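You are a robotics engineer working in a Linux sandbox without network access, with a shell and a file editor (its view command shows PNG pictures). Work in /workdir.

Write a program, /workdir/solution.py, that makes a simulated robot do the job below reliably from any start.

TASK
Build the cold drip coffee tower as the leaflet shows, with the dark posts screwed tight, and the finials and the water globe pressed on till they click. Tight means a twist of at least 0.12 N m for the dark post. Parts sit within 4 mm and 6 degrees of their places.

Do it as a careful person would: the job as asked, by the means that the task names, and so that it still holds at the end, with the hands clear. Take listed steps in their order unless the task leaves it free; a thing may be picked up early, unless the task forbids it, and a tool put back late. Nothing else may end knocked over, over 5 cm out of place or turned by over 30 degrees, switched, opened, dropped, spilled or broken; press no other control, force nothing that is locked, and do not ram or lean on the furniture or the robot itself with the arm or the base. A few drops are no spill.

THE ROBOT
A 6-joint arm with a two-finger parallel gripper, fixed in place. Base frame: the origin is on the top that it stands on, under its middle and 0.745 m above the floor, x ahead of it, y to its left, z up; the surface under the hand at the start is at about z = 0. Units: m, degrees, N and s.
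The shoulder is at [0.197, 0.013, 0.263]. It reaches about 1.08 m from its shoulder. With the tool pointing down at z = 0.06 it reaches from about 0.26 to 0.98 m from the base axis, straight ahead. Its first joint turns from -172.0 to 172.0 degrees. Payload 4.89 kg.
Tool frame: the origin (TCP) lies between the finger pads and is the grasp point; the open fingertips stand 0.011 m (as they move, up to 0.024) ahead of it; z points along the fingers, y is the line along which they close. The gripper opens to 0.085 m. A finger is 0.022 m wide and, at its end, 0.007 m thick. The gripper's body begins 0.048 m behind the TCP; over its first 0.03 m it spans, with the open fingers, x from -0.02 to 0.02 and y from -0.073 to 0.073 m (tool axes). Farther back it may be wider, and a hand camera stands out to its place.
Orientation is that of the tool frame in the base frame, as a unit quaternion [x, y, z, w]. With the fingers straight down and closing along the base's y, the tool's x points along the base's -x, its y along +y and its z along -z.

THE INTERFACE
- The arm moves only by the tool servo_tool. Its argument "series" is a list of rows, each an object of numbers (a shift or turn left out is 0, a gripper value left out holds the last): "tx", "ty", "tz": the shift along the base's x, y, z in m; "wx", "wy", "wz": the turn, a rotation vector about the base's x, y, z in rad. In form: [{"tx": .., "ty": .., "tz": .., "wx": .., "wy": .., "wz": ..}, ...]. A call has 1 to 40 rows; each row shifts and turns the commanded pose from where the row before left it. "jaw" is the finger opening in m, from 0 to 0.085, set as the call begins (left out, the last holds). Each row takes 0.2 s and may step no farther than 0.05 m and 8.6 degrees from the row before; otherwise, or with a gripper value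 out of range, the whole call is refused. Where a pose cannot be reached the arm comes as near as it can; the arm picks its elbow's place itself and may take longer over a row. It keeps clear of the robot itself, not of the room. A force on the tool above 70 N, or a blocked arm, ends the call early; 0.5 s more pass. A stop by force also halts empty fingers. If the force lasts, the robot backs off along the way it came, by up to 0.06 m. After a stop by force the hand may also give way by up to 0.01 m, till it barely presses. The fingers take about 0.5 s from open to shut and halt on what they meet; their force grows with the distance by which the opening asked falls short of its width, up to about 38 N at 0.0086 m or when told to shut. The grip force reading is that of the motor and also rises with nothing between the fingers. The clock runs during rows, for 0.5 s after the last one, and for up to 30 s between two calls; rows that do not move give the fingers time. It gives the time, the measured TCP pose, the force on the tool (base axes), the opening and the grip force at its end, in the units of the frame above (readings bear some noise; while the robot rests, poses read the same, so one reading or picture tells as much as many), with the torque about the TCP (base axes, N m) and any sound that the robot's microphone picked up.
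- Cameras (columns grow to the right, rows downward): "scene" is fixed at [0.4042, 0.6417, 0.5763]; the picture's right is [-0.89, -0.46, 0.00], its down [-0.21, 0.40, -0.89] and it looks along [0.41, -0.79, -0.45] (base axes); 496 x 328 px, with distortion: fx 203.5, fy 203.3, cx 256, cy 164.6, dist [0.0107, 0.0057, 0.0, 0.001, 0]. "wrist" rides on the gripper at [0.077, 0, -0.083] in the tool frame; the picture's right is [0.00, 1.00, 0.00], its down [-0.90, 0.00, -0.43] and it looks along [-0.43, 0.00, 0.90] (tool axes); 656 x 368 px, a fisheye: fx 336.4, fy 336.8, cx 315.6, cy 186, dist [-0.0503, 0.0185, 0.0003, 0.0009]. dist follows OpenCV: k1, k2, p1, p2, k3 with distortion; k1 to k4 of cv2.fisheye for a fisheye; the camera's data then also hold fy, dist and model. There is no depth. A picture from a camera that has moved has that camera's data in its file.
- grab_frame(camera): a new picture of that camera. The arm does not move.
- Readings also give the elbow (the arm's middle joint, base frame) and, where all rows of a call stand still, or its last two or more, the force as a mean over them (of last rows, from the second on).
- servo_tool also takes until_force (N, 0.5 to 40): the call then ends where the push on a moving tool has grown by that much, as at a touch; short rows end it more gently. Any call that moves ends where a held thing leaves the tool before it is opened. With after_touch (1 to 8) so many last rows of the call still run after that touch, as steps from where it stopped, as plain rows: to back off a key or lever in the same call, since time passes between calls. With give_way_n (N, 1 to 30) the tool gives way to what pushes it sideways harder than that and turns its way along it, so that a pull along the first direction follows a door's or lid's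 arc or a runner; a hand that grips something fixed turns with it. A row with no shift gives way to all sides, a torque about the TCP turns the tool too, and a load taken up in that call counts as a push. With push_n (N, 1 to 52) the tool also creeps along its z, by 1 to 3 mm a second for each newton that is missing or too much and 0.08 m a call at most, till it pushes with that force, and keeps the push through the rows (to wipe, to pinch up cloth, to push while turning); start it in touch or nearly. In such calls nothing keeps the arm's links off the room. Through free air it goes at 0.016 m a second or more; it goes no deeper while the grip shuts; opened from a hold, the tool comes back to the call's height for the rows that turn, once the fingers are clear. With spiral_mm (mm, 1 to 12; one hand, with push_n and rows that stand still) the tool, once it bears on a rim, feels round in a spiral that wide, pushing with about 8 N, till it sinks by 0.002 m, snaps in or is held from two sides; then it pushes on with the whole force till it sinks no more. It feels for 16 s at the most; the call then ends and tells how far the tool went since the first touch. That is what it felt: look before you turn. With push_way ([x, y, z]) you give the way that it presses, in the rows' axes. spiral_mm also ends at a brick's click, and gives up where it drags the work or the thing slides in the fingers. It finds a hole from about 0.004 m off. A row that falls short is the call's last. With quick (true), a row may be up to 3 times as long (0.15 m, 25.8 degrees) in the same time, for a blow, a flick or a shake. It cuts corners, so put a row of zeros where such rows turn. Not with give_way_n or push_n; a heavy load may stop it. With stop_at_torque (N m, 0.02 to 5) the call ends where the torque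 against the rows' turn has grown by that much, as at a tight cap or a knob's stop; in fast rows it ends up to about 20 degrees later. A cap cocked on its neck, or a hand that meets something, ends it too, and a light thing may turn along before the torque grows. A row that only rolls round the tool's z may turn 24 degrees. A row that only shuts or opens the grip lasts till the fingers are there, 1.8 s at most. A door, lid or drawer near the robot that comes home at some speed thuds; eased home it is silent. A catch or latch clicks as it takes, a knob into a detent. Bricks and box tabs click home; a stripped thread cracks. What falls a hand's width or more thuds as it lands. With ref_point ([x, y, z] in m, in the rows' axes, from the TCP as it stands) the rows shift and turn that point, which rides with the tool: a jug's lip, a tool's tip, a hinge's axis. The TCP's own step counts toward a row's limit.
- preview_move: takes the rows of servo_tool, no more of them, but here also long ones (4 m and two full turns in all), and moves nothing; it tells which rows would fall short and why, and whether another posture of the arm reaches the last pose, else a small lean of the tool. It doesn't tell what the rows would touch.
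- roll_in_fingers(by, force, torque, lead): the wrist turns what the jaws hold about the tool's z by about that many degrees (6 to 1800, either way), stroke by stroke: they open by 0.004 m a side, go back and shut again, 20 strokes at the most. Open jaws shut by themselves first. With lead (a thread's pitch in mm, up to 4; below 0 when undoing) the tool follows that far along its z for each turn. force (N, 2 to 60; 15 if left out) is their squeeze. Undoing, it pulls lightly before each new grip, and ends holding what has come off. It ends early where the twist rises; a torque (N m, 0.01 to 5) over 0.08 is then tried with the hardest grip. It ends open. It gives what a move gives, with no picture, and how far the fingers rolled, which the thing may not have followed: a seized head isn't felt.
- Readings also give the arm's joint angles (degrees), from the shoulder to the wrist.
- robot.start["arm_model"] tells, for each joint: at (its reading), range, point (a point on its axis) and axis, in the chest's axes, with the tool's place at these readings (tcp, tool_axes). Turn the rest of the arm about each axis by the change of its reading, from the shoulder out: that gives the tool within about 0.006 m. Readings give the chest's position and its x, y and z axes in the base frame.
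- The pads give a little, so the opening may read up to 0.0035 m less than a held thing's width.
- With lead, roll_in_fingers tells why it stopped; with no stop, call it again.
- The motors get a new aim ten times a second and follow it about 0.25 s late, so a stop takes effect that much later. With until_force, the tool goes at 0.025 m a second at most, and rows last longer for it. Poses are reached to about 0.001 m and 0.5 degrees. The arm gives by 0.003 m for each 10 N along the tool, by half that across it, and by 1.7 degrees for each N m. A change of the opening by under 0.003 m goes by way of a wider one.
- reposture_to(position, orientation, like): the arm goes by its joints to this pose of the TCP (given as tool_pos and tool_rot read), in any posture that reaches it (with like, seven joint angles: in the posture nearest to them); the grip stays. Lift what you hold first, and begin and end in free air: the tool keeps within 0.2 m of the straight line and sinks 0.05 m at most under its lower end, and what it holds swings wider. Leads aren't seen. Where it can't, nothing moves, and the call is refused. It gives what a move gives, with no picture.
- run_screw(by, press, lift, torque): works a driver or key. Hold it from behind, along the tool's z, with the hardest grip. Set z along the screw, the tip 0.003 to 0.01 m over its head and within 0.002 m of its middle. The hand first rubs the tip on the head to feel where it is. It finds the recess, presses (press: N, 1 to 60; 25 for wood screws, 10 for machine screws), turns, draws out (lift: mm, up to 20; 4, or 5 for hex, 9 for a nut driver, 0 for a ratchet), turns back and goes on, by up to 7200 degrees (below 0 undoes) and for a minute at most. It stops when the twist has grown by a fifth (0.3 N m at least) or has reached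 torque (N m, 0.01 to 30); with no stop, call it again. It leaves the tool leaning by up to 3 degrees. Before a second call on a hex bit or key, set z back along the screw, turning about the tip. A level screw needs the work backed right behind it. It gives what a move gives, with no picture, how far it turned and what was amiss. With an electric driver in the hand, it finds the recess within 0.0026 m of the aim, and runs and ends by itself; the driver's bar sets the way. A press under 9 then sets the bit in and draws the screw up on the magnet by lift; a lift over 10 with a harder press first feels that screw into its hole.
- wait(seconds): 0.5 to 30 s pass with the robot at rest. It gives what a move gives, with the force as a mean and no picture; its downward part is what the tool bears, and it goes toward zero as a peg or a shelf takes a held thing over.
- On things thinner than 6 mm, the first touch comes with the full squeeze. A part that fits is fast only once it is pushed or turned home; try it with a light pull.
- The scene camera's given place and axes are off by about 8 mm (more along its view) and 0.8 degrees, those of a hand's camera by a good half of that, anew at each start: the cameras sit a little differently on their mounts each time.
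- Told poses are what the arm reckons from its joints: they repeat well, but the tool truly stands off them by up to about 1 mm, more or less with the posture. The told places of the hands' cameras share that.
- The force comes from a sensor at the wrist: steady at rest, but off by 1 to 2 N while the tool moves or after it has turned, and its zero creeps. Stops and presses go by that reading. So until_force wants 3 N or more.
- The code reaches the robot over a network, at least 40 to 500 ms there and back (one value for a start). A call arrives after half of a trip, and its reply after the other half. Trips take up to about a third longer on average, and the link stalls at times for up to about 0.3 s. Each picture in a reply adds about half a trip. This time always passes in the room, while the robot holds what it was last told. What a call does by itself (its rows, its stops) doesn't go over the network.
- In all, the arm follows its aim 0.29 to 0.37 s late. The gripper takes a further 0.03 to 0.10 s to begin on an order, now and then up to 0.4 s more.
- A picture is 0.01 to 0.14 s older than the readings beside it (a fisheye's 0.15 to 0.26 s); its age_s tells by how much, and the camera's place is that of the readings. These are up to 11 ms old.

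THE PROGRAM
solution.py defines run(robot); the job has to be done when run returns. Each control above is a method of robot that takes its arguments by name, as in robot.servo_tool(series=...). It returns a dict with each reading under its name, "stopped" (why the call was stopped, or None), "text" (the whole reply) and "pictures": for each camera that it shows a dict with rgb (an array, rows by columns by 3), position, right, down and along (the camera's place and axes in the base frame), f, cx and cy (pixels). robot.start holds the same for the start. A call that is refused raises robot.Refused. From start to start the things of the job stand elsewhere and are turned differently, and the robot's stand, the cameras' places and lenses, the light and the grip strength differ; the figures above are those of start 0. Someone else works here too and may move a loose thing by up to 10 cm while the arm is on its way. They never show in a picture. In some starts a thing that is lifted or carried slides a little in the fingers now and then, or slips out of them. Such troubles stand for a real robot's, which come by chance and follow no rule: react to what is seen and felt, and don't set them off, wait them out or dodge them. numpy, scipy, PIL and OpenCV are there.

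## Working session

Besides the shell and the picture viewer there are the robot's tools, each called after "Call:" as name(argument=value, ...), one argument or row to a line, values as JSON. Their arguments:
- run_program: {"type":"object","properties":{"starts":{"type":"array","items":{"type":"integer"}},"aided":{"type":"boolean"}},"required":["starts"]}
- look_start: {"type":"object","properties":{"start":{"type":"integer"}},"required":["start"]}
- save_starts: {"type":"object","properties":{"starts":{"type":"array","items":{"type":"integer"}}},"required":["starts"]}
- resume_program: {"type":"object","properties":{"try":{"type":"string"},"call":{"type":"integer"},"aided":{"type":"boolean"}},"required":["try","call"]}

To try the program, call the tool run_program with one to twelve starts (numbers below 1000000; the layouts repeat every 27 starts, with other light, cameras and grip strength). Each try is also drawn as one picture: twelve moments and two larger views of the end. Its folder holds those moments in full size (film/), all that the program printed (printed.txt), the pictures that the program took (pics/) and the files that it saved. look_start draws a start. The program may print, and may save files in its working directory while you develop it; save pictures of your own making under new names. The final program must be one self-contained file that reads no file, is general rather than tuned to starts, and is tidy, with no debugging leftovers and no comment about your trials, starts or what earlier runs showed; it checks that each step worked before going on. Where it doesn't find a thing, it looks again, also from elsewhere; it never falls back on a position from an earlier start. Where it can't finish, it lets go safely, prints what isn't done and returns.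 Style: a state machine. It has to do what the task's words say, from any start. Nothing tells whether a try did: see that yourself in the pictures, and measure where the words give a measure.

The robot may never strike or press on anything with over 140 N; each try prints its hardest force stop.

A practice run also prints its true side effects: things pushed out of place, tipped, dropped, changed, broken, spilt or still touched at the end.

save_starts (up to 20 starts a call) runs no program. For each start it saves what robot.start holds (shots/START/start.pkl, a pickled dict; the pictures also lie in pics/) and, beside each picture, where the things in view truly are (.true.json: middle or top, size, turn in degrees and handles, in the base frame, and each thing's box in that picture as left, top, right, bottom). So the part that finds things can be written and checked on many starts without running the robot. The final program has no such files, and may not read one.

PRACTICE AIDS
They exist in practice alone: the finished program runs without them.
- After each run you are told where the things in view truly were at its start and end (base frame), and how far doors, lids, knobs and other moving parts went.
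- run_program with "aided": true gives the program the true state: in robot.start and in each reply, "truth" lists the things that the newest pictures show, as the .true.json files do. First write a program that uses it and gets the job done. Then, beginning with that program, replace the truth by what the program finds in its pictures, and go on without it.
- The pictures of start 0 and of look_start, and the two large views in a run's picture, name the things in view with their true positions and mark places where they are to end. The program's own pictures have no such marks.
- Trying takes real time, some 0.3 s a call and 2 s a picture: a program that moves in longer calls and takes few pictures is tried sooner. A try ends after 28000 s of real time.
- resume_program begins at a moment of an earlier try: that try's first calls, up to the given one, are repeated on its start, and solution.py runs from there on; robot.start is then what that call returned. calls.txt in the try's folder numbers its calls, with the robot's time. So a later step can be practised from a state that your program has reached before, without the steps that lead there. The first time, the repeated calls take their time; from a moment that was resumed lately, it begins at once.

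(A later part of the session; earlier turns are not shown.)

Call:
run_program(
  starts=[2,3,4,6,7,9,10,12,13,14,15,16],
  aided=true,
)

```text
start 2: the program ran to its end; ended at 1244 s after 552 calls; force stops 0; side effects: none; picture: runs/021_start2/film.png
truly, at the start (base frame, m): tower base middle [0.684, -0.196, 0.018], turned -47.0 degrees; pale post middle [0.8, -0.503, 0.082], turned 130.0 degrees; pale post middle [0.761, -0.457, 0.082], turned 130.0 degrees; pale post middle [0.722, -0.411, 0.082], turned 130.0 degrees; coffee carafe middle [0.498, -0.137, 0.041], turned 137.0 degrees; wide ring plate middle [0.909, -0.161, 0.005], turned -39.0 degrees; grounds glass middle [0.602, -0.061, 0.035], turned 149.0 degrees; ceramic filter middle [0.441, 0.246, 0.025], turned 25.0 degrees; drip dish middle [0.491, -0.01, 0.009], turned -120.0 degrees; valve plate middle [0.985, -0.365, 0.005], turned 178.0 degrees; drip valve middle [0.689, 0.001, 0.026], turned -5.0 degrees; globe lid middle [0.41, 0.125, 0.016], turned -167.0 degrees; dark post middle [0.846, -0.464, 0.079], turned 130.0 degrees; brass finial middle [0.765, -0.01, 0.013], turned 15.0 degrees; dark post middle [0.807, -0.418, 0.079], turned 130.0 degrees; brass finial middle [0.569, 0.063, 0.013], turned 106.0 degrees
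truly, at the end (base frame, m): tower base middle [0.683, -0.195, 0.018], turned -47.0 degrees; pale post middle [0.698, -0.257, 0.188], turned 94.0 degrees; pale post middle [0.621, -0.176, 0.188], turned 152.0 degrees; pale post middle [0.729, -0.151, 0.188], turned -148.0 degrees; coffee carafe middle [0.682, -0.195, 0.065], turned 151.0 degrees; wide ring plate middle [0.695, -0.183, 0.121], turned -47.0 degrees; grounds glass middle [0.682, -0.194, 0.153], turned 144.0 degrees; ceramic filter middle [0.681, -0.194, 0.155], turned -132.0 degrees; drip dish middle [0.682, -0.194, 0.19], turned -128.0 degrees; valve plate middle [0.686, -0.21, 0.235], turned -167.0 degrees; drip valve middle [0.681, -0.195, 0.236], turned -11.0 degrees; globe lid middle [0.68, -0.194, 0.338], turned 167.0 degrees; brass finial middle [0.698, -0.257, 0.253], turned 61.0 degrees; dark post middle [0.622, -0.177, 0.083], turned 91.0 degrees; brass finial middle [0.729, -0.151, 0.253], turned 87.0 degrees; dark post middle [0.73, -0.151, 0.083], turned 105.0 degrees
APPROACH: the finial is no longer where it was
The tower is built.
real time 1185 cpu 32 calls 552

start 3: the program ran to its end; ended at 1178 s after 517 calls; force stops 0; side effects: none; picture: runs/021_start3/film.png
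truly, at the start (base frame, m): tower base middle [0.687, -0.204, 0.018], turned 139.0 degrees; pale post middle [0.819, -0.508, 0.082], turned 124.0 degrees; pale post middle [0.786, -0.458, 0.082], turned 124.0 degrees; pale post middle [0.752, -0.409, 0.082], turned 124.0 degrees; coffee carafe middle [0.477, -0.092, 0.041], turned -50.0 degrees; wide ring plate middle [0.914, -0.175, 0.005], turned -45.0 degrees; grounds glass middle [0.72, 0.011, 0.035], turned -122.0 degrees; ceramic filter middle [0.619, -0.023, 0.025], turned 137.0 degrees; drip dish middle [0.492, 0.197, 0.009], turned -2.0 degrees; valve plate middle [0.996, -0.345, 0.005], turned 105.0 degrees; drip valve middle [0.621, 0.062, 0.026], turned -53.0 degrees; globe lid middle [0.419, 0.09, 0.016], turned 143.0 degrees; dark post middle [0.869, -0.475, 0.079], turned 124.0 degrees; brass finial middle [0.778, -0.022, 0.013], turned -170.0 degrees; dark post middle [0.835, -0.425, 0.079], turned 124.0 degrees; brass finial middle [0.576, -0.056, 0.013], turned 23.0 degrees
truly, at the end (base frame, m): tower base middle [0.686, -0.204, 0.018], turned 139.0 degrees; pale post middle [0.75, -0.215, 0.188], turned 154.0 degrees; pale post middle [0.645, -0.252, 0.188], turned -147.0 degrees; pale post middle [0.665, -0.143, 0.188], turned 94.0 degrees; coffee carafe middle [0.685, -0.204, 0.065], turned -30.0 degrees; wide ring plate middle [0.681, -0.188, 0.121], turned 19.0 degrees; grounds glass middle [0.686, -0.203, 0.153], turned -141.0 degrees; drip dish middle [0.686, -0.204, 0.19], turned -32.0 degrees; valve plate middle [0.702, -0.206, 0.235], turned -101.0 degrees; drip valve middle [0.685, -0.203, 0.236], turned -74.0 degrees; globe lid middle [0.685, -0.202, 0.338], turned 122.0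 degrees; dark post middle [0.749, -0.215, 0.083], turned 74.0 degrees; brass finial middle [0.749, -0.215, 0.253], turned 171.0 degrees; dark post middle [0.645, -0.252, 0.083], turned 104.0 degrees; brass finial middle [0.665, -0.143, 0.253], turned 25.0 degrees; dark post middle [0.665, -0.143, 0.083], turned 104.0 degrees
The tower is built.
real time 1133 cpu 30 calls 517

start 4: the program ran to its end; ended at 2328 s after 1493 calls; force stops 0; side effects: none; picture: runs/021_start4/film.png
truly, at the start (base frame, m): tower base middle [0.64, -0.196, 0.018], turned 120.0 degrees; pale post middle [0.801, -0.418, 0.082], turned 132.0 degrees; pale post middle [0.761, -0.374, 0.082], turned 132.0 degrees; pale post middle [0.721, -0.329, 0.082], turned 132.0 degrees; coffee carafe middle [0.479, -0.116, 0.041], turned 134.0 degrees; wide ring plate middle [0.917, -0.236, 0.005], turned -42.0 degrees; grounds glass middle [0.322, 0.101, 0.035], turned -104.0 degrees; ceramic filter middle [0.444, 0.175, 0.025], turned 22.0 degrees; drip dish middle [0.556, -0.044, 0.009], turned -79.0 degrees; valve plate middle [0.999, -0.387, 0.005], turned -144.0 degrees; drip valve middle [0.745, -0.031, 0.026], turned -161.0 degrees; globe lid middle [0.494, 0.077, 0.016], turned -104.0 degrees; dark post middle [0.846, -0.378, 0.079], turned 132.0 degrees; brass finial middle [0.605, 0.07, 0.013], turned 167.0 degrees; dark post middle [0.806, -0.333, 0.079], turned 132.0 degrees; brass finial middle [0.62, 0.028, 0.013], turned 177.0 degrees
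truly, at the end (base frame, m): tower base middle [0.639, -0.196, 0.018], turned 120.0 degrees; pale post middle [0.695, -0.229, 0.188], turned 135.0 degrees; pale post middle [0.583, -0.229, 0.188], turned -178.0 degrees; coffee carafe middle [0.638, -0.197, 0.065], turned 137.0 degrees; wide ring plate middle [0.638, -0.18, 0.121], turned 0.0 degrees; grounds glass middle [0.638, -0.197, 0.153], turned -114.0 degrees; drip dish middle [0.638, -0.198, 0.19], turned -82.0 degrees; valve plate middle [0.639, -0.18, 0.235], turned 0.0 degrees; drip valve middle [0.745, -0.031, 0.026], turned -161.0 degrees; globe lid middle [0.494, 0.077, 0.016], turned -104.0 degrees; dark post middle [0.694, -0.228, 0.083], turned 79.0 degrees; brass finial middle [0.657, -0.047, 0.009], turned 20.0 degrees; dark post middle [0.583, -0.228, 0.083], turned 94.0 degrees; dark post middle [0.639, -0.132, 0.083], turned 103.0 degrees; water globe middle [0.39, -0.039, 0.04], turned 62.0 degrees; valve holder middle [0.81, -0.081, 0.018], turned 135.0 degrees
APPROACH: the finial is no longer where it was
CARRY: a move was stopped: stopped in row 7: the held thing left the tool; the commanded pose is now the measured one
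RECOVER: the finial is not in the fingers
GRASP: the fingers did not close on the finial as they should
GRASP: the fingers did not close on the finial as they should
GRASP: the fingers did not close on the finial as they should
GRASP: the fingers did not close on the finial as they should
The finial does not go in
APPROACH: the finial is not seen in its place
GRASP: the fingers did not close on the finial as they should
GRASP: the fingers did not close on the finial as they should
The finial does not go in
GRASP: the fingers did not close on the finial as they should
The finial does not go in
The finial does not go in
GRASP: the fingers did not close on the finial as they should
The finial does not go in
Not done: finial, valve, globe, lid
real time 2356 cpu 61 calls 1493

start 6: the program ran to its end; ended at 1027 s after 500 calls; force stops 0; side effects: none; picture: runs/021_start6/film.png
truly, at the start (base frame, m): tower base middle [0.596, -0.201, 0.018], turned 48.0 degrees; pale post middle [0.75, -0.445, 0.082], turned 135.0 degrees; pale post middle [0.707, -0.403, 0.082], turned 135.0 degrees; pale post middle [0.665, -0.36, 0.082], turned 135.0 degrees; coffee carafe middle [0.409, -0.066, 0.041], turned 115.0 degrees; wide ring plate middle [0.853, -0.175, 0.005], turned 29.0 degrees; grounds glass middle [0.653, -0.035, 0.035], turned -47.0 degrees; ceramic filter middle [0.625, 0.068, 0.025], turned 73.0 degrees; drip dish middle [0.502, 0.038, 0.009], turned 165.0 degrees; valve plate middle [0.952, -0.338, 0.005], turned 59.0 degrees; drip valve middle [0.799, -0.314, 0.026], turned -132.0 degrees; globe lid middle [0.41, 0.212, 0.016], turned 149.0 degrees; dark post middle [0.792, -0.403, 0.079], turned 135.0 degrees; brass finial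 middle [0.472, 0.111, 0.013], turned 150.0 degrees; dark post middle [0.75, -0.36, 0.079], turned 135.0 degrees; brass finial middle [0.444, 0.139, 0.013], turned -145.0 degrees
truly, at the end (base frame, m): tower base middle [0.596, -0.201, 0.018], turned 49.0 degrees; pale post middle [0.583, -0.264, 0.188], turned 74.0 degrees; pale post middle [0.548, -0.159, 0.188], turned 133.0 degrees; pale post middle [0.657, -0.18, 0.188], turned -166.0 degrees; coffee carafe middle [0.597, -0.201, 0.065], turned 103.0 degrees; wide ring plate middle [0.584, -0.191, 0.121], turned 49.0 degrees; grounds glass middle [0.596, -0.201, 0.153], turned -60.0 degrees; ceramic filter middle [0.595, -0.201, 0.155], turned 51.0 degrees; drip dish middle [0.595, -0.201, 0.19], turned 143.0 degrees; valve plate middle [0.584, -0.191, 0.235], turned 49.0 degrees; drip valve middle [0.596, -0.201, 0.236], turned 168.0 degrees; globe lid middle [0.595, -0.202, 0.338], turned 108.0 degrees; dark post middle [0.584, -0.264, 0.083], turned -122.0 degrees; brass finial middle [0.583, -0.264, 0.253], turned 119.0 degrees; dark post middle [0.548, -0.159, 0.083], turned 109.0 degrees; brass finial middle [0.548, -0.159, 0.253], turned -138.0 degrees
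The tower is built.
real time 1041 cpu 27 calls 500

start 7: the program ran to its end; ended at 1092 s after 537 calls; force stops 0; side effects: none; picture: runs/021_start7/film.png
truly, at the start (base frame, m): tower base middle [0.535, -0.101, 0.018], turned 130.0 degrees; pale post middle [0.691, -0.329, 0.082], turned 140.0 degrees; pale post middle [0.645, -0.29, 0.082], turned 140.0 degrees; pale post middle [0.599, -0.251, 0.082], turned 140.0 degrees; coffee carafe middle [0.389, 0.039, 0.041], turned -42.0 degrees; wide ring plate middle [0.773, -0.175, 0.005], turned 131.0 degrees; grounds glass middle [0.446, 0.323, 0.035], turned 8.0 degrees; ceramic filter middle [0.537, 0.233, 0.025], turned 173.0 degrees; drip dish middle [0.5, 0.116, 0.009], turned -131.0 degrees; valve plate middle [0.873, -0.364, 0.005], turned -29.0 degrees; drip valve middle [0.577, 0.134, 0.026], turned -138.0 degrees; globe lid middle [0.382, 0.254, 0.016], turned -103.0 degrees; dark post middle [0.729, -0.283, 0.079], turned 140.0 degrees; brass finial middle [0.462, 0.166, 0.013], turned 46.0 degrees; dark post middle [0.684, -0.244, 0.079], turned 140.0 degrees; brass finial middle [0.681, 0.114, 0.013], turned -179.0 degrees
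truly, at the end (base frame, m): tower base middle [0.533, -0.101, 0.018], turned 129.0 degrees; pale post middle [0.593, -0.124, 0.188], turned 157.0 degrees; pale post middle [0.483, -0.142, 0.188], turned -142.0 degrees; pale post middle [0.523, -0.038, 0.188], turned 89.0 degrees; coffee carafe middle [0.533, -0.101, 0.065], turned -43.0 degrees; wide ring plate middle [0.521, -0.112, 0.121], turned 129.0 degrees; grounds glass middle [0.534, -0.102, 0.153], turned -42.0 degrees; ceramic filter middle [0.535, -0.103, 0.155], turned 133.0 degrees; drip dish middle [0.533, -0.103, 0.19], turned -136.0 degrees; valve plate middle [0.531, -0.085, 0.235], turned 9.0 degrees; drip valve middle [0.534, -0.102, 0.236], turned 142.0 degrees; globe lid middle [0.534, -0.102, 0.338], turned -150.0 degrees; dark post middle [0.593, -0.124, 0.083], turned 85.0 degrees; brass finial middle [0.523, -0.038, 0.253], turned 26.0 degrees; dark post middle [0.484, -0.141, 0.083], turned 97.0 degrees; brass finial middle [0.593, -0.124, 0.253], turned 136.0 degrees
CARRY: a move was stopped: stopped in row 7: the held thing left the tool; the commanded pose is now the measured one
RECOVER: the dish is not in the fingers
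The tower is built.
real time 1092 cpu 30 calls 537

start 9: the program ran to its end; ended at 1163 s after 534 calls; force stops 0; side effects: none; picture: runs/021_start9/film.png
truly, at the start (base frame, m): tower base middle [0.69, -0.171, 0.018], turned 133.0 degrees; pale post middle [0.772, -0.474, 0.082], turned 134.0 degrees; pale post middle [0.73, -0.431, 0.082], turned 134.0 degrees; pale post middle [0.688, -0.388, 0.082], turned 134.0 degrees; coffee carafe middle [0.518, -0.081, 0.041], turned 84.0 degrees; wide ring plate middle [0.882, -0.233, 0.005], turned -40.0 degrees; grounds glass middle [0.448, 0.258, 0.035], turned -176.0 degrees; ceramic filter middle [0.605, 0.037, 0.025], turned -117.0 degrees; drip dish middle [0.572, 0.126, 0.009], turned 62.0 degrees; valve plate middle [1.001, -0.362, 0.005], turned -141.0 degrees; drip valve middle [0.98, -0.187, 0.026], turned -6.0 degrees; globe lid middle [0.479, 0.077, 0.016], turned -57.0 degrees; dark post middle [0.814, -0.432, 0.079], turned 134.0 degrees; brass finial middle [0.641, -0.03, 0.013], turned 179.0 degrees; dark post middle [0.772, -0.389, 0.079], turned 134.0 degrees; brass finial middle [0.465, 0.005, 0.013], turned -172.0 degrees
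truly, at the end (base frame, m): tower base middle [0.69, -0.171, 0.018], turned 134.0 degrees; pale post middle [0.752, -0.19, 0.188], turned 157.0 degrees; pale post middle [0.643, -0.215, 0.188], turned -143.0 degrees; pale post middle [0.675, -0.109, 0.188], turned 95.0 degrees; coffee carafe middle [0.691, -0.171, 0.065], turned 97.0 degrees; wide ring plate middle [0.687, -0.156, 0.121], turned 14.0 degrees; grounds glass middle [0.692, -0.171, 0.153], turned -171.0 degrees; drip dish middle [0.692, -0.172, 0.19], turned 36.0 degrees; valve plate middle [0.687, -0.155, 0.235], turned 13.0 degrees; drip valve middle [0.691, -0.171, 0.236], turned -124.0 degrees; globe lid middle [0.692, -0.171, 0.338], turned -74.0 degrees; dark post middle [0.751, -0.19, 0.083], turned -104.0 degrees; brass finial middle [0.643, -0.215, 0.253], turned 163.0 degrees; dark post middle [0.644, -0.215, 0.083], turned 98.0 degrees; brass finial middle [0.675, -0.109, 0.253], turned 178.0 degrees; dark post middle [0.675, -0.109, 0.083], turned 108.0 degrees
The tower is built.
real time 1164 cpu 27 calls 534

start 10: the program ran to its end; ended at 1427 s after 729 calls; force stops 0; side effects: none; picture: runs/021_start10/film.png
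truly, at the start (base frame, m): tower base middle [0.609, -0.119, 0.018], turned 136.0 degrees; pale post middle [0.772, -0.467, 0.082], turned 129.0 degrees; pale post middle [0.735, -0.42, 0.082], turned 129.0 degrees; pale post middle [0.697, -0.373, 0.082], turned 129.0 degrees; coffee carafe middle [0.45, -0.036, 0.041], turned 45.0 degrees; wide ring plate middle [0.834, -0.151, 0.005], turned -48.0 degrees; grounds glass middle [0.464, 0.177, 0.035], turned -17.0 degrees; ceramic filter middle [0.615, 0.083, 0.025], turned 68.0 degrees; drip dish middle [0.532, 0.12, 0.009], turned 146.0 degrees; valve plate middle [1.005, -0.3, 0.005], turned -64.0 degrees; drip valve middle [0.705, -0.034, 0.026], turned 138.0 degrees; globe lid middle [0.356, 0.134, 0.016], turned 166.0 degrees; dark post middle [0.819, -0.43, 0.079], turned 129.0 degrees; brass finial middle [0.482, 0.307, 0.013], turned 134.0 degrees; dark post middle [0.781, -0.383, 0.079], turned 129.0 degrees; brass finial middle [0.35, 0.231, 0.013], turned -70.0 degrees
truly, at the end (base frame, m): tower base middle [0.609, -0.118, 0.018], turned 136.0 degrees; pale post middle [0.67, -0.133, 0.188], turned 153.0 degrees; pale post middle [0.564, -0.163, 0.188], turned -146.0 degrees; pale post middle [0.591, -0.056, 0.188], turned 92.0 degrees; coffee carafe middle [0.607, -0.118, 0.065], turned 61.0 degrees; wide ring plate middle [0.604, -0.102, 0.121], turned 16.0 degrees; grounds glass middle [0.608, -0.117, 0.153], turned -51.0 degrees; ceramic filter middle [0.607, -0.117, 0.155], turned 54.0 degrees; drip dish middle [0.607, -0.117, 0.19], turned 117.0 degrees; valve plate middle [0.596, -0.129, 0.235], turned 136.0 degrees; drip valve middle [0.607, -0.117, 0.236], turned -176.0 degrees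; globe lid middle [0.606, -0.117, 0.338], turned 142.0 degrees; dark post middle [0.671, -0.134, 0.083], turned 90.0 degrees; brass finial middle [0.591, -0.056, 0.253], turned 82.0 degrees; dark post middle [0.564, -0.164, 0.083], turned 108.0 degrees; brass finial middle [0.564, -0.163, 0.253], turned 127.0 degrees
CARRY: a move was stopped: stopped in row 8: the held thing left the tool; the commanded pose is now the measured one
RECOVER: the ring plate is not in the fingers
CARRY: a move was stopped: stopped in row 5: the held thing left the tool; the commanded pose is now the measured one
RECOVER: the valve plate is not in the fingers
The valve plate does not go in
The tower is built.
real time 1410 cpu 37 calls 729

start 12: the program ran to its end; ended at 2073 s after 1141 calls; force stops 0; side effects: none; picture: runs/021_start12/film.png
truly, at the start (base frame, m): tower base middle [0.573, -0.201, 0.018], turned 136.0 degrees; pale post middle [0.675, -0.519, 0.082], turned 132.0 degrees; pale post middle [0.635, -0.474, 0.082], turned 132.0 degrees; pale post middle [0.595, -0.429, 0.082], turned 132.0 degrees; coffee carafe middle [0.399, -0.129, 0.041], turned -145.0 degrees; wide ring plate middle [0.755, -0.332, 0.005], turned -46.0 degrees; grounds glass middle [0.492, -0.042, 0.035], turned 53.0 degrees; ceramic filter middle [0.575, 0.013, 0.025], turned -112.0 degrees; drip dish middle [0.634, -0.052, 0.009], turned -144.0 degrees; valve plate middle [0.873, -0.421, 0.005], turned 45.0 degrees; drip valve middle [0.919, -0.307, 0.026], turned -169.0 degrees; globe lid middle [0.487, 0.063, 0.016], turned 56.0 degrees; dark post middle [0.72, -0.479, 0.079], turned 132.0 degrees; brass finial middle [0.452, 0.175, 0.013], turned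 43.0 degrees; dark post middle [0.68, -0.434, 0.079], turned 132.0 degrees; brass finial middle [0.308, -0.097, 0.013], turned 99.0 degrees
truly, at the end (base frame, m): tower base middle [0.572, -0.201, 0.018], turned 134.0 degrees; pale post middle [0.634, -0.219, 0.188], turned 166.0 degrees; pale post middle [0.526, -0.246, 0.188], turned 46.0 degrees; pale post middle [0.556, -0.139, 0.188], turned 105.0 degrees; coffee carafe middle [0.572, -0.202, 0.065], turned -122.0 degrees; wide ring plate middle [0.568, -0.186, 0.121], turned 14.0 degrees; grounds glass middle [0.572, -0.202, 0.153], turned 36.0 degrees; ceramic filter middle [0.571, -0.202, 0.155], turned -138.0 degrees; drip dish middle [0.571, -0.202, 0.19], turned -109.0 degrees; valve plate middle [0.568, -0.186, 0.235], turned 14.0 degrees; drip valve middle [0.909, -0.28, 0.014], turned 175.0 degrees; globe lid middle [0.487, 0.063, 0.016], turned 56.0 degrees; dark post middle [0.634, -0.219, 0.083], turned -118.0 degrees; brass finial middle [0.556, -0.139, 0.253], turned 7.0 degrees; dark post middle [0.526, -0.246, 0.083], turned 92.0 degrees; brass finial middle [0.526, -0.246, 0.253], turned 94.0 degrees
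Not found: glass
CARRY: a move was stopped: stopped in row 6: the held thing left the tool; the commanded pose is now the measured one
RECOVER: the valve is not in the fingers
Not found: valve
GRASP: the fingers did not close on the valve as they should
Not found: valve
Not found: valve
APPROACH: the valve is no longer where it was
Not found: valve
Not found: valve
APPROACH: the valve is not seen in its place
Not found: valve
Not found: valve
APPROACH: the valve is not seen in its place
Not found: valve
Not found: valve
APPROACH: the valve is not seen in its place
Not found: valve
Not found: valve
GRASP: the fingers did not close on the valve as they should
Not found: valve
Not found: valve
GRASP: the fingers did not close on the valve as they should
Not found: valve
APPROACH: the valve is not seen in its place
Not found: valve
APPROACH: the valve is not seen in its place
Not found: valve
Not found: valve
Not found: the valve, or a way to grip it
Not found: the valve, or a way to grip it
APPROACH: the valve is not seen in its place
Not found: valve
GRASP: the fingers did not close on the valve as they should
Not found: valve
Not found: valve
Not found: the valve, or a way to grip it
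Not found: the valve, or a way to grip it
Not found: the valve, or a way to grip it
Not found: the valve, or a way to grip it
Not done: valve, globe, lid
real time 1841 cpu 109 calls 1141

start 13: the program ran to its end; ended at 1244 s after 648 calls; force stops 0; side effects: none; picture: runs/021_start13/film.png
truly, at the start (base frame, m): tower base middle [0.676, -0.179, 0.018], turned 130.0 degrees; pale post middle [0.808, -0.426, 0.082], turned 130.0 degrees; pale post middle [0.769, -0.38, 0.082], turned 130.0 degrees; pale post middle [0.731, -0.334, 0.082], turned 130.0 degrees; coffee carafe middle [0.617, -0.021, 0.041], turned -41.0 degrees; wide ring plate middle [0.895, -0.234, 0.005], turned -54.0 degrees; grounds glass middle [0.373, -0.082, 0.035], turned 68.0 degrees; ceramic filter middle [0.47, 0.201, 0.025], turned 43.0 degrees; drip dish middle [0.709, 0.014, 0.009], turned 45.0 degrees; valve plate middle [1.019, -0.356, 0.005], turned 26.0 degrees; drip valve middle [0.651, 0.107, 0.026], turned 135.0 degrees; globe lid middle [0.396, 0.032, 0.016], turned -57.0 degrees; dark post middle [0.854, -0.387, 0.079], turned 130.0 degrees; brass finial middle [0.382, 0.123, 0.013], turned 135.0 degrees; dark post middle [0.815, -0.342, 0.079], turned 130.0 degrees; brass finial middle [0.437, 0.079, 0.013], turned 114.0 degrees
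truly, at the end (base frame, m): tower base middle [0.676, -0.179, 0.018], turned 131.0 degrees; pale post middle [0.627, -0.222, 0.188], turned -150.0 degrees; pale post middle [0.663, -0.116, 0.188], turned 88.0 degrees; coffee carafe middle [0.675, -0.179, 0.065], turned -40.0 degrees; wide ring plate middle [0.672, -0.164, 0.121], turned 11.0 degrees; grounds glass middle [0.674, -0.179, 0.153], turned 79.0 degrees; ceramic filter middle [0.674, -0.179, 0.155], turned 5.0 degrees; drip dish middle [0.674, -0.179, 0.19], turned 26.0 degrees; valve plate middle [0.671, -0.163, 0.235], turned 11.0 degrees; drip valve middle [0.674, -0.179, 0.236], turned 109.0 degrees; globe lid middle [0.673, -0.179, 0.338], turned -69.0 degrees; brass finial middle [0.627, -0.222, 0.253], turned 74.0 degrees; dark post middle [0.627, -0.221, 0.083], turned 102.0 degrees; brass finial middle [0.736, -0.2, 0.253], turned 38.0 degrees; dark post middle [0.663, -0.117, 0.083], turned 114.0 degrees; brass finial middle [0.663, -0.116, 0.253], turned 83.0 degrees
CARRY: a move was stopped: stopped in row 8: the held thing left the tool; the commanded pose is now the measured one
RECOVER: the ring plate is not in the fingers
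APPROACH: the dish is no longer where it was
CARRY: a move was stopped: stopped in row 6: the held thing left the tool; the commanded pose is now the measured one
RECOVER: the valve plate is not in the fingers
APPROACH: the valve plate is not seen in its place
CARRY: a move was stopped: stopped in row 6: the held thing left the tool; the commanded pose is now the measured one
RECOVER: the valve is not in the fingers
The tower is built.
real time 1219 cpu 40 calls 648

start 14: the program ran to its end; ended at 1066 s after 523 calls; force stops 0; side effects: none; picture: runs/021_start14/film.png
truly, at the start (base frame, m): tower base middle [0.635, -0.18, 0.018], turned 116.0 degrees; pale post middle [0.803, -0.503, 0.082], turned 130.0 degrees; pale post middle [0.765, -0.457, 0.082], turned 130.0 degrees; pale post middle [0.726, -0.411, 0.082], turned 130.0 degrees; coffee carafe middle [0.49, -0.041, 0.041], turned 39.0 degrees; wide ring plate middle [0.893, -0.2, 0.005], turned 56.0 degrees; grounds glass middle [0.396, -0.076, 0.035], turned 60.0 degrees; ceramic filter middle [0.617, 0.113, 0.025], turned 99.0 degrees; drip dish middle [0.559, 0.026, 0.009], turned 72.0 degrees; valve plate middle [1.022, -0.338, 0.005], turned -152.0 degrees; drip valve middle [0.814, -0.298, 0.026], turned 0.0 degrees; globe lid middle [0.453, 0.089, 0.016], turned 32.0 degrees; dark post middle [0.849, -0.464, 0.079], turned 130.0 degrees; brass finial middle [0.72, -0.07, 0.013], turned -50.0 degrees; dark post middle [0.811, -0.418, 0.079], turned 130.0 degrees; brass finial middle [0.319, 0.113, 0.013], turned -8.0 degrees
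truly, at the end (base frame, m): tower base middle [0.634, -0.181, 0.018], turned 116.0 degrees; pale post middle [0.577, -0.21, 0.188], turned -164.0 degrees; pale post middle [0.638, -0.117, 0.188], turned 76.0 degrees; coffee carafe middle [0.634, -0.182, 0.065], turned 26.0 degrees; wide ring plate middle [0.635, -0.165, 0.121], turned -4.0 degrees; grounds glass middle [0.633, -0.182, 0.153], turned 68.0 degrees; ceramic filter middle [0.633, -0.182, 0.155], turned 66.0 degrees; drip dish middle [0.633, -0.183, 0.19], turned 48.0 degrees; valve plate middle [0.619, -0.189, 0.235], turned 116.0 degrees; drip valve middle [0.633, -0.182, 0.236], turned 18.0 degrees; globe lid middle [0.633, -0.182, 0.338], turned 9.0 degrees; brass finial middle [0.687, -0.217, 0.253], turned -34.0 degrees; dark post middle [0.577, -0.209, 0.083], turned 98.0 degrees; brass finial middle [0.577, -0.21, 0.253], turned 168.0 degrees; dark post middle [0.638, -0.117, 0.083], turned 111.0 degrees; brass finial middle [0.638, -0.117, 0.253], turned -137.0 degrees
The tower is built.
real time 1108 cpu 30 calls 523

start 15: the program ran to its end; ended at 1070 s after 406 calls; force stops 0; side effects: none; picture: runs/021_start15/film.png
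truly, at the start (base frame, m): tower base middle [0.675, -0.173, 0.018], turned 135.0 degrees; pale post middle [0.785, -0.481, 0.082], turned 135.0 degrees; pale post middle [0.742, -0.438, 0.082], turned 135.0 degrees; pale post middle [0.7, -0.396, 0.082], turned 135.0 degrees; coffee carafe middle [0.478, -0.134, 0.041], turned 138.0 degrees; wide ring plate middle [0.865, -0.233, 0.005], turned 141.0 degrees; grounds glass middle [0.569, 0.042, 0.035], turned 121.0 degrees; ceramic filter middle [0.754, -0.013, 0.025], turned -160.0 degrees; drip dish middle [0.545, -0.065, 0.009], turned -86.0 degrees; valve plate middle [0.964, -0.358, 0.005], turned -128.0 degrees; drip valve middle [0.677, 0.104, 0.026], turned 102.0 degrees; globe lid middle [0.446, 0.065, 0.016], turned -16.0 degrees; dark post middle [0.827, -0.438, 0.079], turned 135.0 degrees; brass finial middle [0.451, 0.181, 0.013], turned 127.0 degrees; dark post middle [0.785, -0.396, 0.079], turned 135.0 degrees; brass finial middle [0.505, 0.23, 0.013], turned -89.0 degrees
truly, at the end (base frame, m): tower base middle [0.675, -0.172, 0.018], turned 135.0 degrees; pale post middle [0.765, -0.35, 0.082], turned 132.0 degrees; pale post middle [0.63, -0.217, 0.188], turned -139.0 degrees; pale post middle [0.658, -0.11, 0.188], turned 100.0 degrees; coffee carafe middle [0.675, -0.171, 0.065], turned 163.0 degrees; wide ring plate middle [0.691, -0.176, 0.121], turned -105.0 degrees; grounds glass middle [0.676, -0.171, 0.153], turned 107.0 degrees; ceramic filter middle [0.676, -0.17, 0.155], turned -175.0 degrees; drip dish middle [0.676, -0.171, 0.19], turned -91.0 degrees; valve plate middle [0.651, 0.053, 0.005], turned 30.0 degrees; drip valve middle [0.677, 0.104, 0.026], turned 102.0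 degrees; globe lid middle [0.446, 0.065, 0.016], turned -16.0 degrees; dark post middle [0.737, -0.188, 0.083], turned -105.0 degrees; brass finial middle [0.451, 0.181, 0.013], turned 127.0 degrees; dark post middle [0.63, -0.218, 0.083], turned 100.0 degrees; brass finial middle [0.505, 0.23, 0.013], turned -89.0 degrees
CARRY: a move was stopped: stopped in row 11: the held thing left the tool; the commanded pose is now the measured one
RECOVER: the pale post is not in the fingers
Not found: pale post
Not found: pale post
Not found: the pale post, or a way to grip it
Not found: the pale post, or a way to grip it
Not found: the pale post, or a way to grip it
Not found: the pale post, or a way to grip it
Not done: pale post, valve plate, finial, finial, finial, valve, globe, lid
real time 929 cpu 34 calls 406

start 16: the program ran to its end; ended at 1165 s after 526 calls; force stops 0; side effects: none; picture: runs/021_start16/film.png
truly, at the start (base frame, m): tower base middle [0.565, -0.131, 0.018], turned 137.0 degrees; pale post middle [0.698, -0.385, 0.082], turned 139.0 degrees; pale post middle [0.652, -0.346, 0.082], turned 139.0 degrees; pale post middle [0.607, -0.307, 0.082], turned 139.0 degrees; coffee carafe middle [0.459, 0.041, 0.041], turned 129.0 degrees; wide ring plate middle [0.794, -0.232, 0.005], turned 50.0 degrees; grounds glass middle [0.472, 0.265, 0.035], turned 9.0 degrees; ceramic filter middle [0.553, 0.078, 0.025], turned -102.0 degrees; drip dish middle [0.431, 0.176, 0.009], turned 35.0 degrees; valve plate middle [0.968, -0.285, 0.005], turned 146.0 degrees; drip valve middle [0.779, -0.059, 0.026], turned 160.0 degrees; globe lid middle [0.61, 0.144, 0.016], turned 128.0 degrees; dark post middle [0.737, -0.339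, 0.079], turned 139.0 degrees; brass finial middle [0.241, 0.115, 0.013], turned -1.0 degrees; dark post middle [0.691, -0.3, 0.079], turned 139.0 degrees; brass finial middle [0.362, 0.115, 0.013], turned 32.0 degrees
truly, at the end (base frame, m): tower base middle [0.565, -0.131, 0.018], turned 137.0 degrees; pale post middle [0.627, -0.146, 0.188], turned 166.0 degrees; pale post middle [0.52, -0.178, 0.188], turned -135.0 degrees; pale post middle [0.546, -0.069, 0.188], turned 106.0 degrees; coffee carafe middle [0.564, -0.131, 0.065], turned 126.0 degrees; wide ring plate middle [0.56, -0.115, 0.121], turned 17.0 degrees; grounds glass middle [0.564, -0.13, 0.153], turned -44.0 degrees; ceramic filter middle [0.565, -0.129, 0.155], turned -125.0 degrees; drip dish middle [0.563, -0.13, 0.19], turned -9.0 degrees; valve plate middle [0.553, -0.142, 0.235], turned 137.0 degrees; drip valve middle [0.564, -0.13, 0.236], turned 166.0 degrees; globe lid middle [0.564, -0.131, 0.338], turned 105.0 degrees; dark post middle [0.627, -0.146, 0.083], turned -119.0 degrees; brass finial middle [0.627, -0.146, 0.253], turned -54.0 degrees; dark post middle [0.521, -0.178, 0.083], turned 103.0 degrees; brass finial middle [0.546, -0.069, 0.253], turned -2.0 degrees
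CARRY: a move was stopped: stopped in row 6: the held thing left the tool; the commanded pose is now the measured one
RECOVER: the lid is not in the fingers
The tower is built.
real time 1144 cpu 31 calls 526
```

```bash
cd /workdir; python sm.py 021 | grep -v "real time"
```

```text
##### runs/021_start2
found 18 of 18 [] mount [-5.9 3.3 -6.6] | shift valve plate | shift dark post | 
  6 filter >> APPROACH: the finial is no longer where it was | found 12 of 12 [] mount [-5.9 3.3 -6.6] | 8 pale post:2 pecks | 
  17 lid >> The tower is built. | 
  low: v22 dark post 0.39, v59 dark post 0.12, v67 dark post 0.33
##### runs/021_start3
found 18 of 18 [] mount [1.4 -0.5 0.8] | shift valve plate | shift dark post | 
  17 lid >> The tower is built. | 
  low: v52 pale post 0.43
##### runs/021_start4
found 18 of 18 [('dark post', 0.92)] mount [5.2 3.7 7.0] | 
  0 dark post >> APPROACH: the finial is no longer where it was | found 18 of 18 [] mount [5.2 3.7 7.0] | 1 dark post:3 pecks | shift valve plate | 
  10 pale post SLID v63 match 0.43 -> 0.67 [0.0 -0.0 8.1] lean 0.0 err[-0.1 0.2 -0.7] size[0.019 0.019 0.124] | 10 pale post:4 pecks | 
  12 finial ! servo_tool None stopped in row 7: the held thing left the tool; the commanded pose is now the measured one  [0.0, 0.1, -0.6] 0.0 | 
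  12 finial >> CARRY: a move was stopped: stopped in row 7: the held thing left the tool; the commanded pose is now the measured one | 
  12 finial >> RECOVER: the finial is not in the fingers | found 6 of 6 [] mount [5.2 3.7 7.0] | 
  12 finial >> GRASP: the fingers did not close on the finial as they should | found 6 of 6 [] mount [5.2 3.7 7.0] | 
  12 finial >> GRASP: the fingers did not close on the finial as they should | found 6 of 6 [] mount [5.2 3.7 7.0] | 
  13 finial >> GRASP: the fingers did not close on the finial as they should | found 5 of 5 [] mount [5.2 3.7 7.0] | 
  13 finial >> GRASP: the fingers did not close on the finial as they should | found 5 of 5 [] mount [5.2 3.7 7.0] | 
  13 finial SLID v110 match 0.12 -> 0.33 [-0.0 -0.0 5.0] lean 0.0 err[3.9 -2.7 -1.9] size[0.018 0.018 0.025] | 
  13 finial SLID v111 match 0.09 -> 0.22 [-0.0 -0.0 10.0] lean 0.0 err[4.2 -2.6 -19.8] size[0.018 0.018 0.025] | 13 finial:3 pecks | 
  13 finial >> The finial does not go in | 
  13 finial SLID v113 match 0.13 -> 0.46 [-5.3 0.0 -3.7] lean 8.2 err[8.8 -3.1 -14.5] size[0.018 0.018 0.025] | 
  13 finial >> APPROACH: the finial is not seen in its place | found 5 of 5 [] mount [5.2 3.7 7.0] | 
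  13 finial >> GRASP: the fingers did not close on the finial as they should | found 5 of 5 [] mount [5.2 3.7 7.0] | 
  13 finial >> GRASP: the fingers did not close on the finial as they should | found 5 of 5 [] mount [5.2 3.7 7.0] | 14 finial:30 pecks | 
  14 finial >> The finial does not go in | 
  14 finial >> GRASP: the fingers did not close on the finial as they should | found 4 of 4 [] mount [5.2 3.7 7.0] | 14 finial:30 pecks | 
  14 finial >> The finial does not go in | 
  14 finial SLID v158 match 0.32 -> 0.40 [-0.0 0.0 6.9] lean 0.0 err[1.7 -5.0 -3.0] size[0.018 0.018 0.025] | 14 finial:30 pecks | 
  14 finial >> The finial does not go in | 
  14 finial SLID v165 match 0.37 -> 0.41 [0.0 0.0 5.9] lean 0.0 err[1.7 -4.6 -1.7] size[0.018 0.018 0.025] | 
  14 finial >> GRASP: the fingers did not close on the finial as they should | found 4 of 4 [] mount [5.2 3.7 7.0] | 14 finial:30 pecks | 
  14 finial >> The finial does not go in | 
  14 finial >> Not done: finial, valve, globe, lid | 
  low: v77 finial 0.00, v84 finial 0.25, v95 finial 0.34, v102 finial -0.10, v109 finial 0.28, v115 finial 0.29, v115 finial 0.31, v121 finial 0.32, v121 finial 0.33, v122 finial 0.21, v146 finial 0.42, v146 finial 0.44, v147 finial 0.24, v154 finial 0.30, v155 pale post 0.12, v156 pale post 0.10, v157 pale post 0.07, v161 finial 0.32, v162 pale post 0.10, v163 pale post 0.18, v164 pale post 0.17, v168 finial 0.24, v175 finial 0.41, v176 pale post 0.08, v177 pale post 0.08, v178 pale post 0.18
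##### runs/021_start6
found 18 of 18 [('rack', 0.9)] mount [-4.0 -0.5 0.1] | shift valve plate | 2 dark post:2 pecks | 
  17 lid >> The tower is built. | 
  low: v22 dark post 0.43, v47 pale post 0.38
##### runs/021_start7
found 18 of 18 [] mount [6.3 0.6 -6.9] | 0 dark post:4 pecks | 1 dark post:4 pecks | 2 dark post:3 pecks | 
  7 dish ! servo_tool None stopped in row 7: the held thing left the tool; the commanded pose is now the measured one  [-0.1, -0.5, 0.5] 0. | 
  7 dish >> CARRY: a move was stopped: stopped in row 7: the held thing left the tool; the commanded pose is now the measured one | 
  7 dish >> RECOVER: the dish is not in the fingers | found 11 of 11 [] mount [6.3 0.6 -6.9] | 
  16 globe SLID v84 match 0.37 -> 0.69 [-2.2 -0.0 5.0] lean 0.0 | 
  17 lid SLID v88 match 0.54 -> 0.81 [1.2 -0.0 -0.2] lean 2.6 err[1.3 0.2 -0.5] size[0.056 0.056 0.031] | 
  17 lid >> The tower is built. | 
  low: v50 pale post 0.42, v50 pale post 0.39, v51 pale post 0.39, v54 pale post 0.41, v55 pale post 0.44, v60 dark post 0.27
##### runs/021_start9
found 18 of 18 [('rack', 0.9)] mount [1.5 -3.2 7.4] | shift valve plate | 0 dark post:3 pecks | 1 dark post:3 pecks | 2 dark post:4 pecks | 10 pale post:2 pecks | 
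  17 lid >> The tower is built. | 
  low: v48 pale post 0.44
##### runs/021_start10
found 18 of 18 [] mount [2.9 -0.9 4.4] | shift valve plate | 
  1 dark post SLID v21 match 0.53 -> 0.65 [-0.0 -0.0 3.1] lean 0.0 err[0.1 0.5 -0.2] size[0.023 0.023 0.118] | 
  4 ring plate ! servo_tool None stopped in row 8: the held thing left the tool; the commanded pose is now the measured one  [0.4, -0.2, -1.0] 0. | 
  4 ring plate >> CARRY: a move was stopped: stopped in row 8: the held thing left the tool; the commanded pose is now the measured one | 
  4 ring plate >> RECOVER: the ring plate is not in the fingers | found 14 of 14 [] mount [2.9 -0.9 4.4] | 
  8 pale post SLID v56 match 0.56 -> 0.81 [0.0 0.0 11.7] lean 0.0 err[0.3 1.0 -0.7] size[0.019 0.019 0.124] | 
  11 valve plate ! servo_tool None stopped in row 5: the held thing left the tool; the commanded pose is now the measured one  [0.0, 0.1, 0.0] 0.0 | 
  11 valve plate >> CARRY: a move was stopped: stopped in row 5: the held thing left the tool; the commanded pose is now the measured one | 
  11 valve plate >> RECOVER: the valve plate is not in the fingers | found 7 of 7 [] mount [2.9 -0.9 4.4] | 
  11 valve plate SLID v76 match 0.20 -> 0.29 [1.0 0.0 -0.7] lean 1.5 err[13.0 11.6 -0.6] size[0.136 0.122 0.010] | 11 valve plate:30 pecks | 
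  11 valve plate >> The valve plate does not go in | 
  12 finial SLID v86 match 0.00 -> 0.86 [0.0 0.0 4.0] lean 0.0 err[0.7 0.3 -0.1] size[0.018 0.018 0.025] | 
  17 lid >> The tower is built. | 
  low: v18 dark post 0.44, v54 pale post 0.42, v55 pale post 0.38, v64 dark post 0.27
##### runs/021_start12

   >> Not found: glass | found 17 of 18 [('rack', 0.91)] mount [-1.2 -7.3 5.4] | found 18 of 18 [] mount [-1.2 -7.3 5.4] | shift valve plate | 1 dark post:3 pecks | 
  15 valve ! servo_tool None stopped in row 6: the held thing left the tool; the commanded pose is now the measured one  [0.5, 0.1, -0.9] 0.0 | 
  15 valve >> CARRY: a move was stopped: stopped in row 6: the held thing left the tool; the commanded pose is now the measured one | 
  15 valve >> RECOVER: the valve is not in the fingers | 
  15 valve >> Not found: valve | found 2 of 3 [] mount [-1.2 -7.3 5.4] | found 3 of 3 [('valve', 0.75)] mount [-1.2 -7.3 5.4] | 
  15 valve >> GRASP: the fingers did not close on the valve as they should | 
  15 valve >> Not found: valve | found 2 of 3 [] mount [-1.2 -7.3 5.4] | 
  15 valve >> Not found: valve | found 2 of 3 [] mount [-1.2 -7.3 5.4] | found 3 of 3 [('valve', 0.85)] mount [-1.2 -7.3 5.4] | 
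  15 valve >> APPROACH: the valve is no longer where it was | 
  15 valve >> Not found: valve | found 2 of 3 [] mount [-1.2 -7.3 5.4] | 
  15 valve >> Not found: valve | found 2 of 3 [] mount [-1.2 -7.3 5.4] | found 3 of 3 [('valve', 0.76)] mount [-1.2 -7.3 5.4] | 
  15 valve >> APPROACH: the valve is not seen in its place | 
  15 valve >> Not found: valve | found 2 of 3 [] mount [-1.2 -7.3 5.4] | 
  15 valve >> Not found: valve | found 2 of 3 [] mount [-1.2 -7.3 5.4] | found 3 of 3 [('valve', 0.8)] mount [-1.2 -7.3 5.4] | 
  15 valve >> APPROACH: the valve is not seen in its place | 
  15 valve >> Not found: valve | found 2 of 3 [] mount [-1.2 -7.3 5.4] | 
  15 valve >> Not found: valve | found 2 of 3 [] mount [-1.2 -7.3 5.4] | found 3 of 3 [('valve', 0.83)] mount [-1.2 -7.3 5.4] | 
  15 valve >> APPROACH: the valve is not seen in its place | 
  15 valve >> Not found: valve | found 2 of 3 [] mount [-1.2 -7.3 5.4] | 
  15 valve >> Not found: valve | found 2 of 3 [] mount [-1.2 -7.3 5.4] | found 3 of 3 [('valve', 0.76)] mount [-1.2 -7.3 5.4] | 
  15 valve >> GRASP: the fingers did not close on the valve as they should | 
  15 valve >> Not found: valve | found 2 of 3 [] mount [-1.2 -7.3 5.4] | 
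  15 valve >> Not found: valve | found 2 of 3 [] mount [-1.2 -7.3 5.4] | found 3 of 3 [('valve', 0.79)] mount [-1.2 -7.3 5.4] | 
  15 valve >> GRASP: the fingers did not close on the valve as they should | 
  15 valve >> Not found: valve | found 2 of 3 [] mount [-1.2 -7.3 5.4] | found 3 of 3 [('valve', 0.78)] mount [-1.2 -7.3 5.4] | 
  15 valve >> APPROACH: the valve is not seen in its place | 
  15 valve >> Not found: valve | found 2 of 3 [] mount [-1.2 -7.3 5.4] | found 3 of 3 [('valve', 0.78)] mount [-1.2 -7.3 5.4] | 
  15 valve >> APPROACH: the valve is not seen in its place | 
  15 valve >> Not found: valve | found 2 of 3 [] mount [-1.2 -7.3 5.4] | 
  15 valve >> Not found: valve | found 2 of 3 [] mount [-1.2 -7.3 5.4] | found 2 of 3 [] mount [-1.2 -7.3 5.4] | 
  15 valve >> Not found: the valve, or a way to grip it | found 2 of 3 [] mount [-1.2 -7.3 5.4] | 
  15 valve >> Not found: the valve, or a way to grip it | found 3 of 3 [('valve', 0.75)] mount [-1.2 -7.3 5.4] | 
  15 valve >> APPROACH: the valve is not seen in its place | 
  15 valve >> Not found: valve | found 2 of 3 [] mount [-1.2 -7.3 5.4] | found 3 of 3 [('valve', 0.76)] mount [-1.2 -7.3 5.4] | 
  15 valve >> GRASP: the fingers did not close on the valve as they should | 
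  15 valve >> Not found: valve | found 2 of 3 [] mount [-1.2 -7.3 5.4] | 
  15 valve >> Not found: valve | found 2 of 3 [] mount [-1.2 -7.3 5.4] | found 2 of 3 [] mount [-1.2 -7.3 5.4] | 
  15 valve >> Not found: the valve, or a way to grip it | found 2 of 3 [] mount [-1.2 -7.3 5.4] | 
  15 valve >> Not found: the valve, or a way to grip it | found 2 of 3 [] mount [-1.2 -7.3 5.4] | 
  15 valve >> Not found: the valve, or a way to grip it | found 2 of 3 [] mount [-1.2 -7.3 5.4] | 
  15 valve >> Not found: the valve, or a way to grip it | 
  15 valve >> Not done: valve, globe, lid | 
  low: v62 dark post 0.34, v78 pale post 0.26, v92 valve 0.31, v92 valve 0.32, v93 valve 0.26, v109 valve 0.32, v109 valve 0.27, v125 valve 0.29, v125 valve 0.32, v141 valve 0.29, v141 valve 0.30, v157 valve 0.28, v157 valve 0.25, v173 valve 0.31, v173 valve 0.27, v174 valve 0.27, v190 valve 0.34, v190 valve 0.28, v191 valve 0.24, v202 valve 0.29, v202 valve 0.34, v213 valve 0.29, v239 valve 0.30, v239 valve 0.31, v250 valve 0.35, v250 valve 0.34, v251 valve 0.08
##### runs/021_start13
found 18 of 18 [('carafe', 0.86), ('dark post', 0.86)] mount [2.2 5.0 -0.2] | shift valve plate | 1 dark post:2 pecks | 
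  4 ring plate ! servo_tool None stopped in row 8: the held thing left the tool; the commanded pose is now the measured one  [0.6, 0.1, -0.4] 0.0 | 
  4 ring plate >> CARRY: a move was stopped: stopped in row 8: the held thing left the tool; the commanded pose is now the measured one | 
  4 ring plate >> RECOVER: the ring plate is not in the fingers | found 14 of 14 [] mount [2.2 5.0 -0.2] | 
  6 filter >> APPROACH: the dish is no longer where it was | found 12 of 12 [] mount [2.2 5.0 -0.2] | 
  8 pale post SLID v62 match 0.70 -> 0.78 [-0.0 0.0 1.8] lean 0.0 err[0.3 0.4 -0.2] size[0.019 0.019 0.124] | 
  11 valve plate ! servo_tool None stopped in row 6: the held thing left the tool; the commanded pose is now the measured one  [-0.8, 0.2, -0.2] 0. | 
  11 valve plate >> CARRY: a move was stopped: stopped in row 6: the held thing left the tool; the commanded pose is now the measured one | 
  11 valve plate >> RECOVER: the valve plate is not in the fingers | found 7 of 7 [] mount [2.2 5.0 -0.2] | 
  11 valve plate >> APPROACH: the valve plate is not seen in its place | found 7 of 7 [] mount [2.2 5.0 -0.2] | 
  15 valve ! servo_tool None stopped in row 6: the held thing left the tool; the commanded pose is now the measured one  [-0.7, 0.0, 0.4] 0.0 | 
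  15 valve >> CARRY: a move was stopped: stopped in row 6: the held thing left the tool; the commanded pose is now the measured one | 
  15 valve >> RECOVER: the valve is not in the fingers | found 3 of 3 [] mount [2.2 5.0 -0.2] | 
  17 lid >> The tower is built. | 
  low: v60 pale post 0.41, v61 pale post 0.40, v79 valve plate 0.03, v79 valve plate 0.06, v99 pale post 0.37
##### runs/021_start14
found 18 of 18 [] mount [-1.5 1.9 3.2] | shift valve plate | shift dark post | 10 pale post:2 pecks | 
  17 lid >> The tower is built. | 
  low: v52 pale post 0.40, v77 pale post 0.44
##### runs/021_start15
found 18 of 18 [('rack', 0.9)] mount [-1.8 -1.0 8.7] | shift valve plate | 
  4 ring plate SLID v33 match 0.65 -> 0.76 [1.0 0.0 -1.3] lean 0.0 err[-15.7 5.3 0.8] size[0.136 0.122 0.010] | 
  10 pale post ! servo_tool thud stopped in row 11: the held thing left the tool; the commanded pose is now the measured one  [-0.6, 0.6, 0.0] 0. | 
  10 pale post >> CARRY: a move was stopped: stopped in row 11: the held thing left the tool; the commanded pose is now the measured one | 
  10 pale post >> RECOVER: the pale post is not in the fingers | 
  10 pale post >> Not found: pale post | found 7 of 8 [] mount [-1.8 -1.0 8.7] | 
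  10 pale post >> Not found: pale post | found 7 of 8 [] mount [-1.8 -1.0 8.7] | found 7 of 8 [] mount [-1.8 -1.0 8.7] | 
  10 pale post >> Not found: the pale post, or a way to grip it | found 7 of 8 [] mount [-1.8 -1.0 8.7] | 
  10 pale post >> Not found: the pale post, or a way to grip it | found 7 of 8 [] mount [-1.8 -1.0 8.7] | 
  10 pale post >> Not found: the pale post, or a way to grip it | found 7 of 8 [] mount [-1.8 -1.0 8.7] | 
  10 pale post >> Not found: the pale post, or a way to grip it | 
  10 pale post >> Not done: pale post, valve plate, finial, finial, finial, valve, globe, lid | 
  low: v47 pale post 0.43, v48 pale post 0.39
##### runs/021_start16
found 18 of 18 [] mount [-5.4 -0.7 -2.9] | shift valve plate | 
  0 dark post SLID v17 match 0.69 -> 0.79 [-0.0 -0.0 1.7] lean 0.0 err[-145.4 230.7 35.0] size[0.023 0.023 0.118] | 
  17 lid ! servo_tool None stopped in row 6: the held thing left the tool; the commanded pose is now the measured one  [-0.3, -0.2, -0.4] 0 | 
  17 lid >> CARRY: a move was stopped: stopped in row 6: the held thing left the tool; the commanded pose is now the measured one | 
  17 lid >> RECOVER: the lid is not in the fingers | found 1 of 1 [] mount [-5.4 -0.7 -2.9] | 
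  17 lid >> The tower is built. | 
  low: v47 pale post 0.42
```

```bash
cd /workdir; cp -r src keep/src_v3
for s in 4 12 15 10 13; do echo "-- $s"; grep -n -m3 -A3 "left the tool; the commanded pose is now the measured one  " runs/021_start$s/log.txt | grep -E "RECOVER call|SURVEY" | head -3;  grep -B4 "left the tool; the commanded pose is now the measured one  " runs/021_start$s/log.txt | grep -E "fit v" | cut -c1-60; done
```

```text
-- 4
197-   RECOVER call 396 t 898.1
    fit v69 finial x1 dof2 score 0.87 n55 d[0.6 0.3 0.0] r[0
    fit v70 finial x1 dof2 score 0.65 n25 d[0.0 -0.1 0.0] r[
-- 12
236-   RECOVER call 456 t 1059.2
    fit v80 valve x1 dof2 score 0.80 n122 d[-0.4 -0.2 0.0] r
    fit v81 valve x1 dof2 score 0.71 n102 d[0.1 0.2 0.0] r[0
-- 15
158-   RECOVER call 307 t 897.5
    fit v55 pale post x1 dof2 score 0.63 n210 d[-1.1 0.5 0.0
    fit v56 pale post x1 dof2 score 0.58 n157 d[-0.0 0.8 0.0
-- 10
80-   RECOVER call 165 t 580.9
185-   RECOVER call 356 t 880.2
    fit v31 ring plate x1 dof3 score 0.76 n437 d[0.2 -0.2 0.
    fit v32 ring plate x1 dof3 score 0.75 n361 d[0.2 0.2 0.0
    fit v66 valve plate x1 dof3 score 0.94 n395 d[0.0 0.6 0.
    fit v67 valve plate x1 dof3 score 0.93 n320 d[-0.0 0.4 0
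-- 13
81-   RECOVER call 170 t 559.5
194-   RECOVER call 394 t 876.5
274-   RECOVER call 557 t 1113.6
    fit v31 ring plate x1 dof3 score 0.79 n437 d[-0.5 1.0 0.
    fit v32 ring plate x1 dof3 score 0.75 n402 d[0.2 0.2 0.0
    fit v72 valve plate x1 dof3 score 0.94 n395 d[0.6 0.1 0.
    fit v73 valve plate x1 dof3 score 0.94 n352 d[0.2 1.4 0.
    fit v101 valve x1 dof2 score 0.83 n101 d[0.5 1.0 0.0] r[
    fit v102 valve x1 dof2 score 0.71 n93 d[0.1 0.7 0.0] r[0
```

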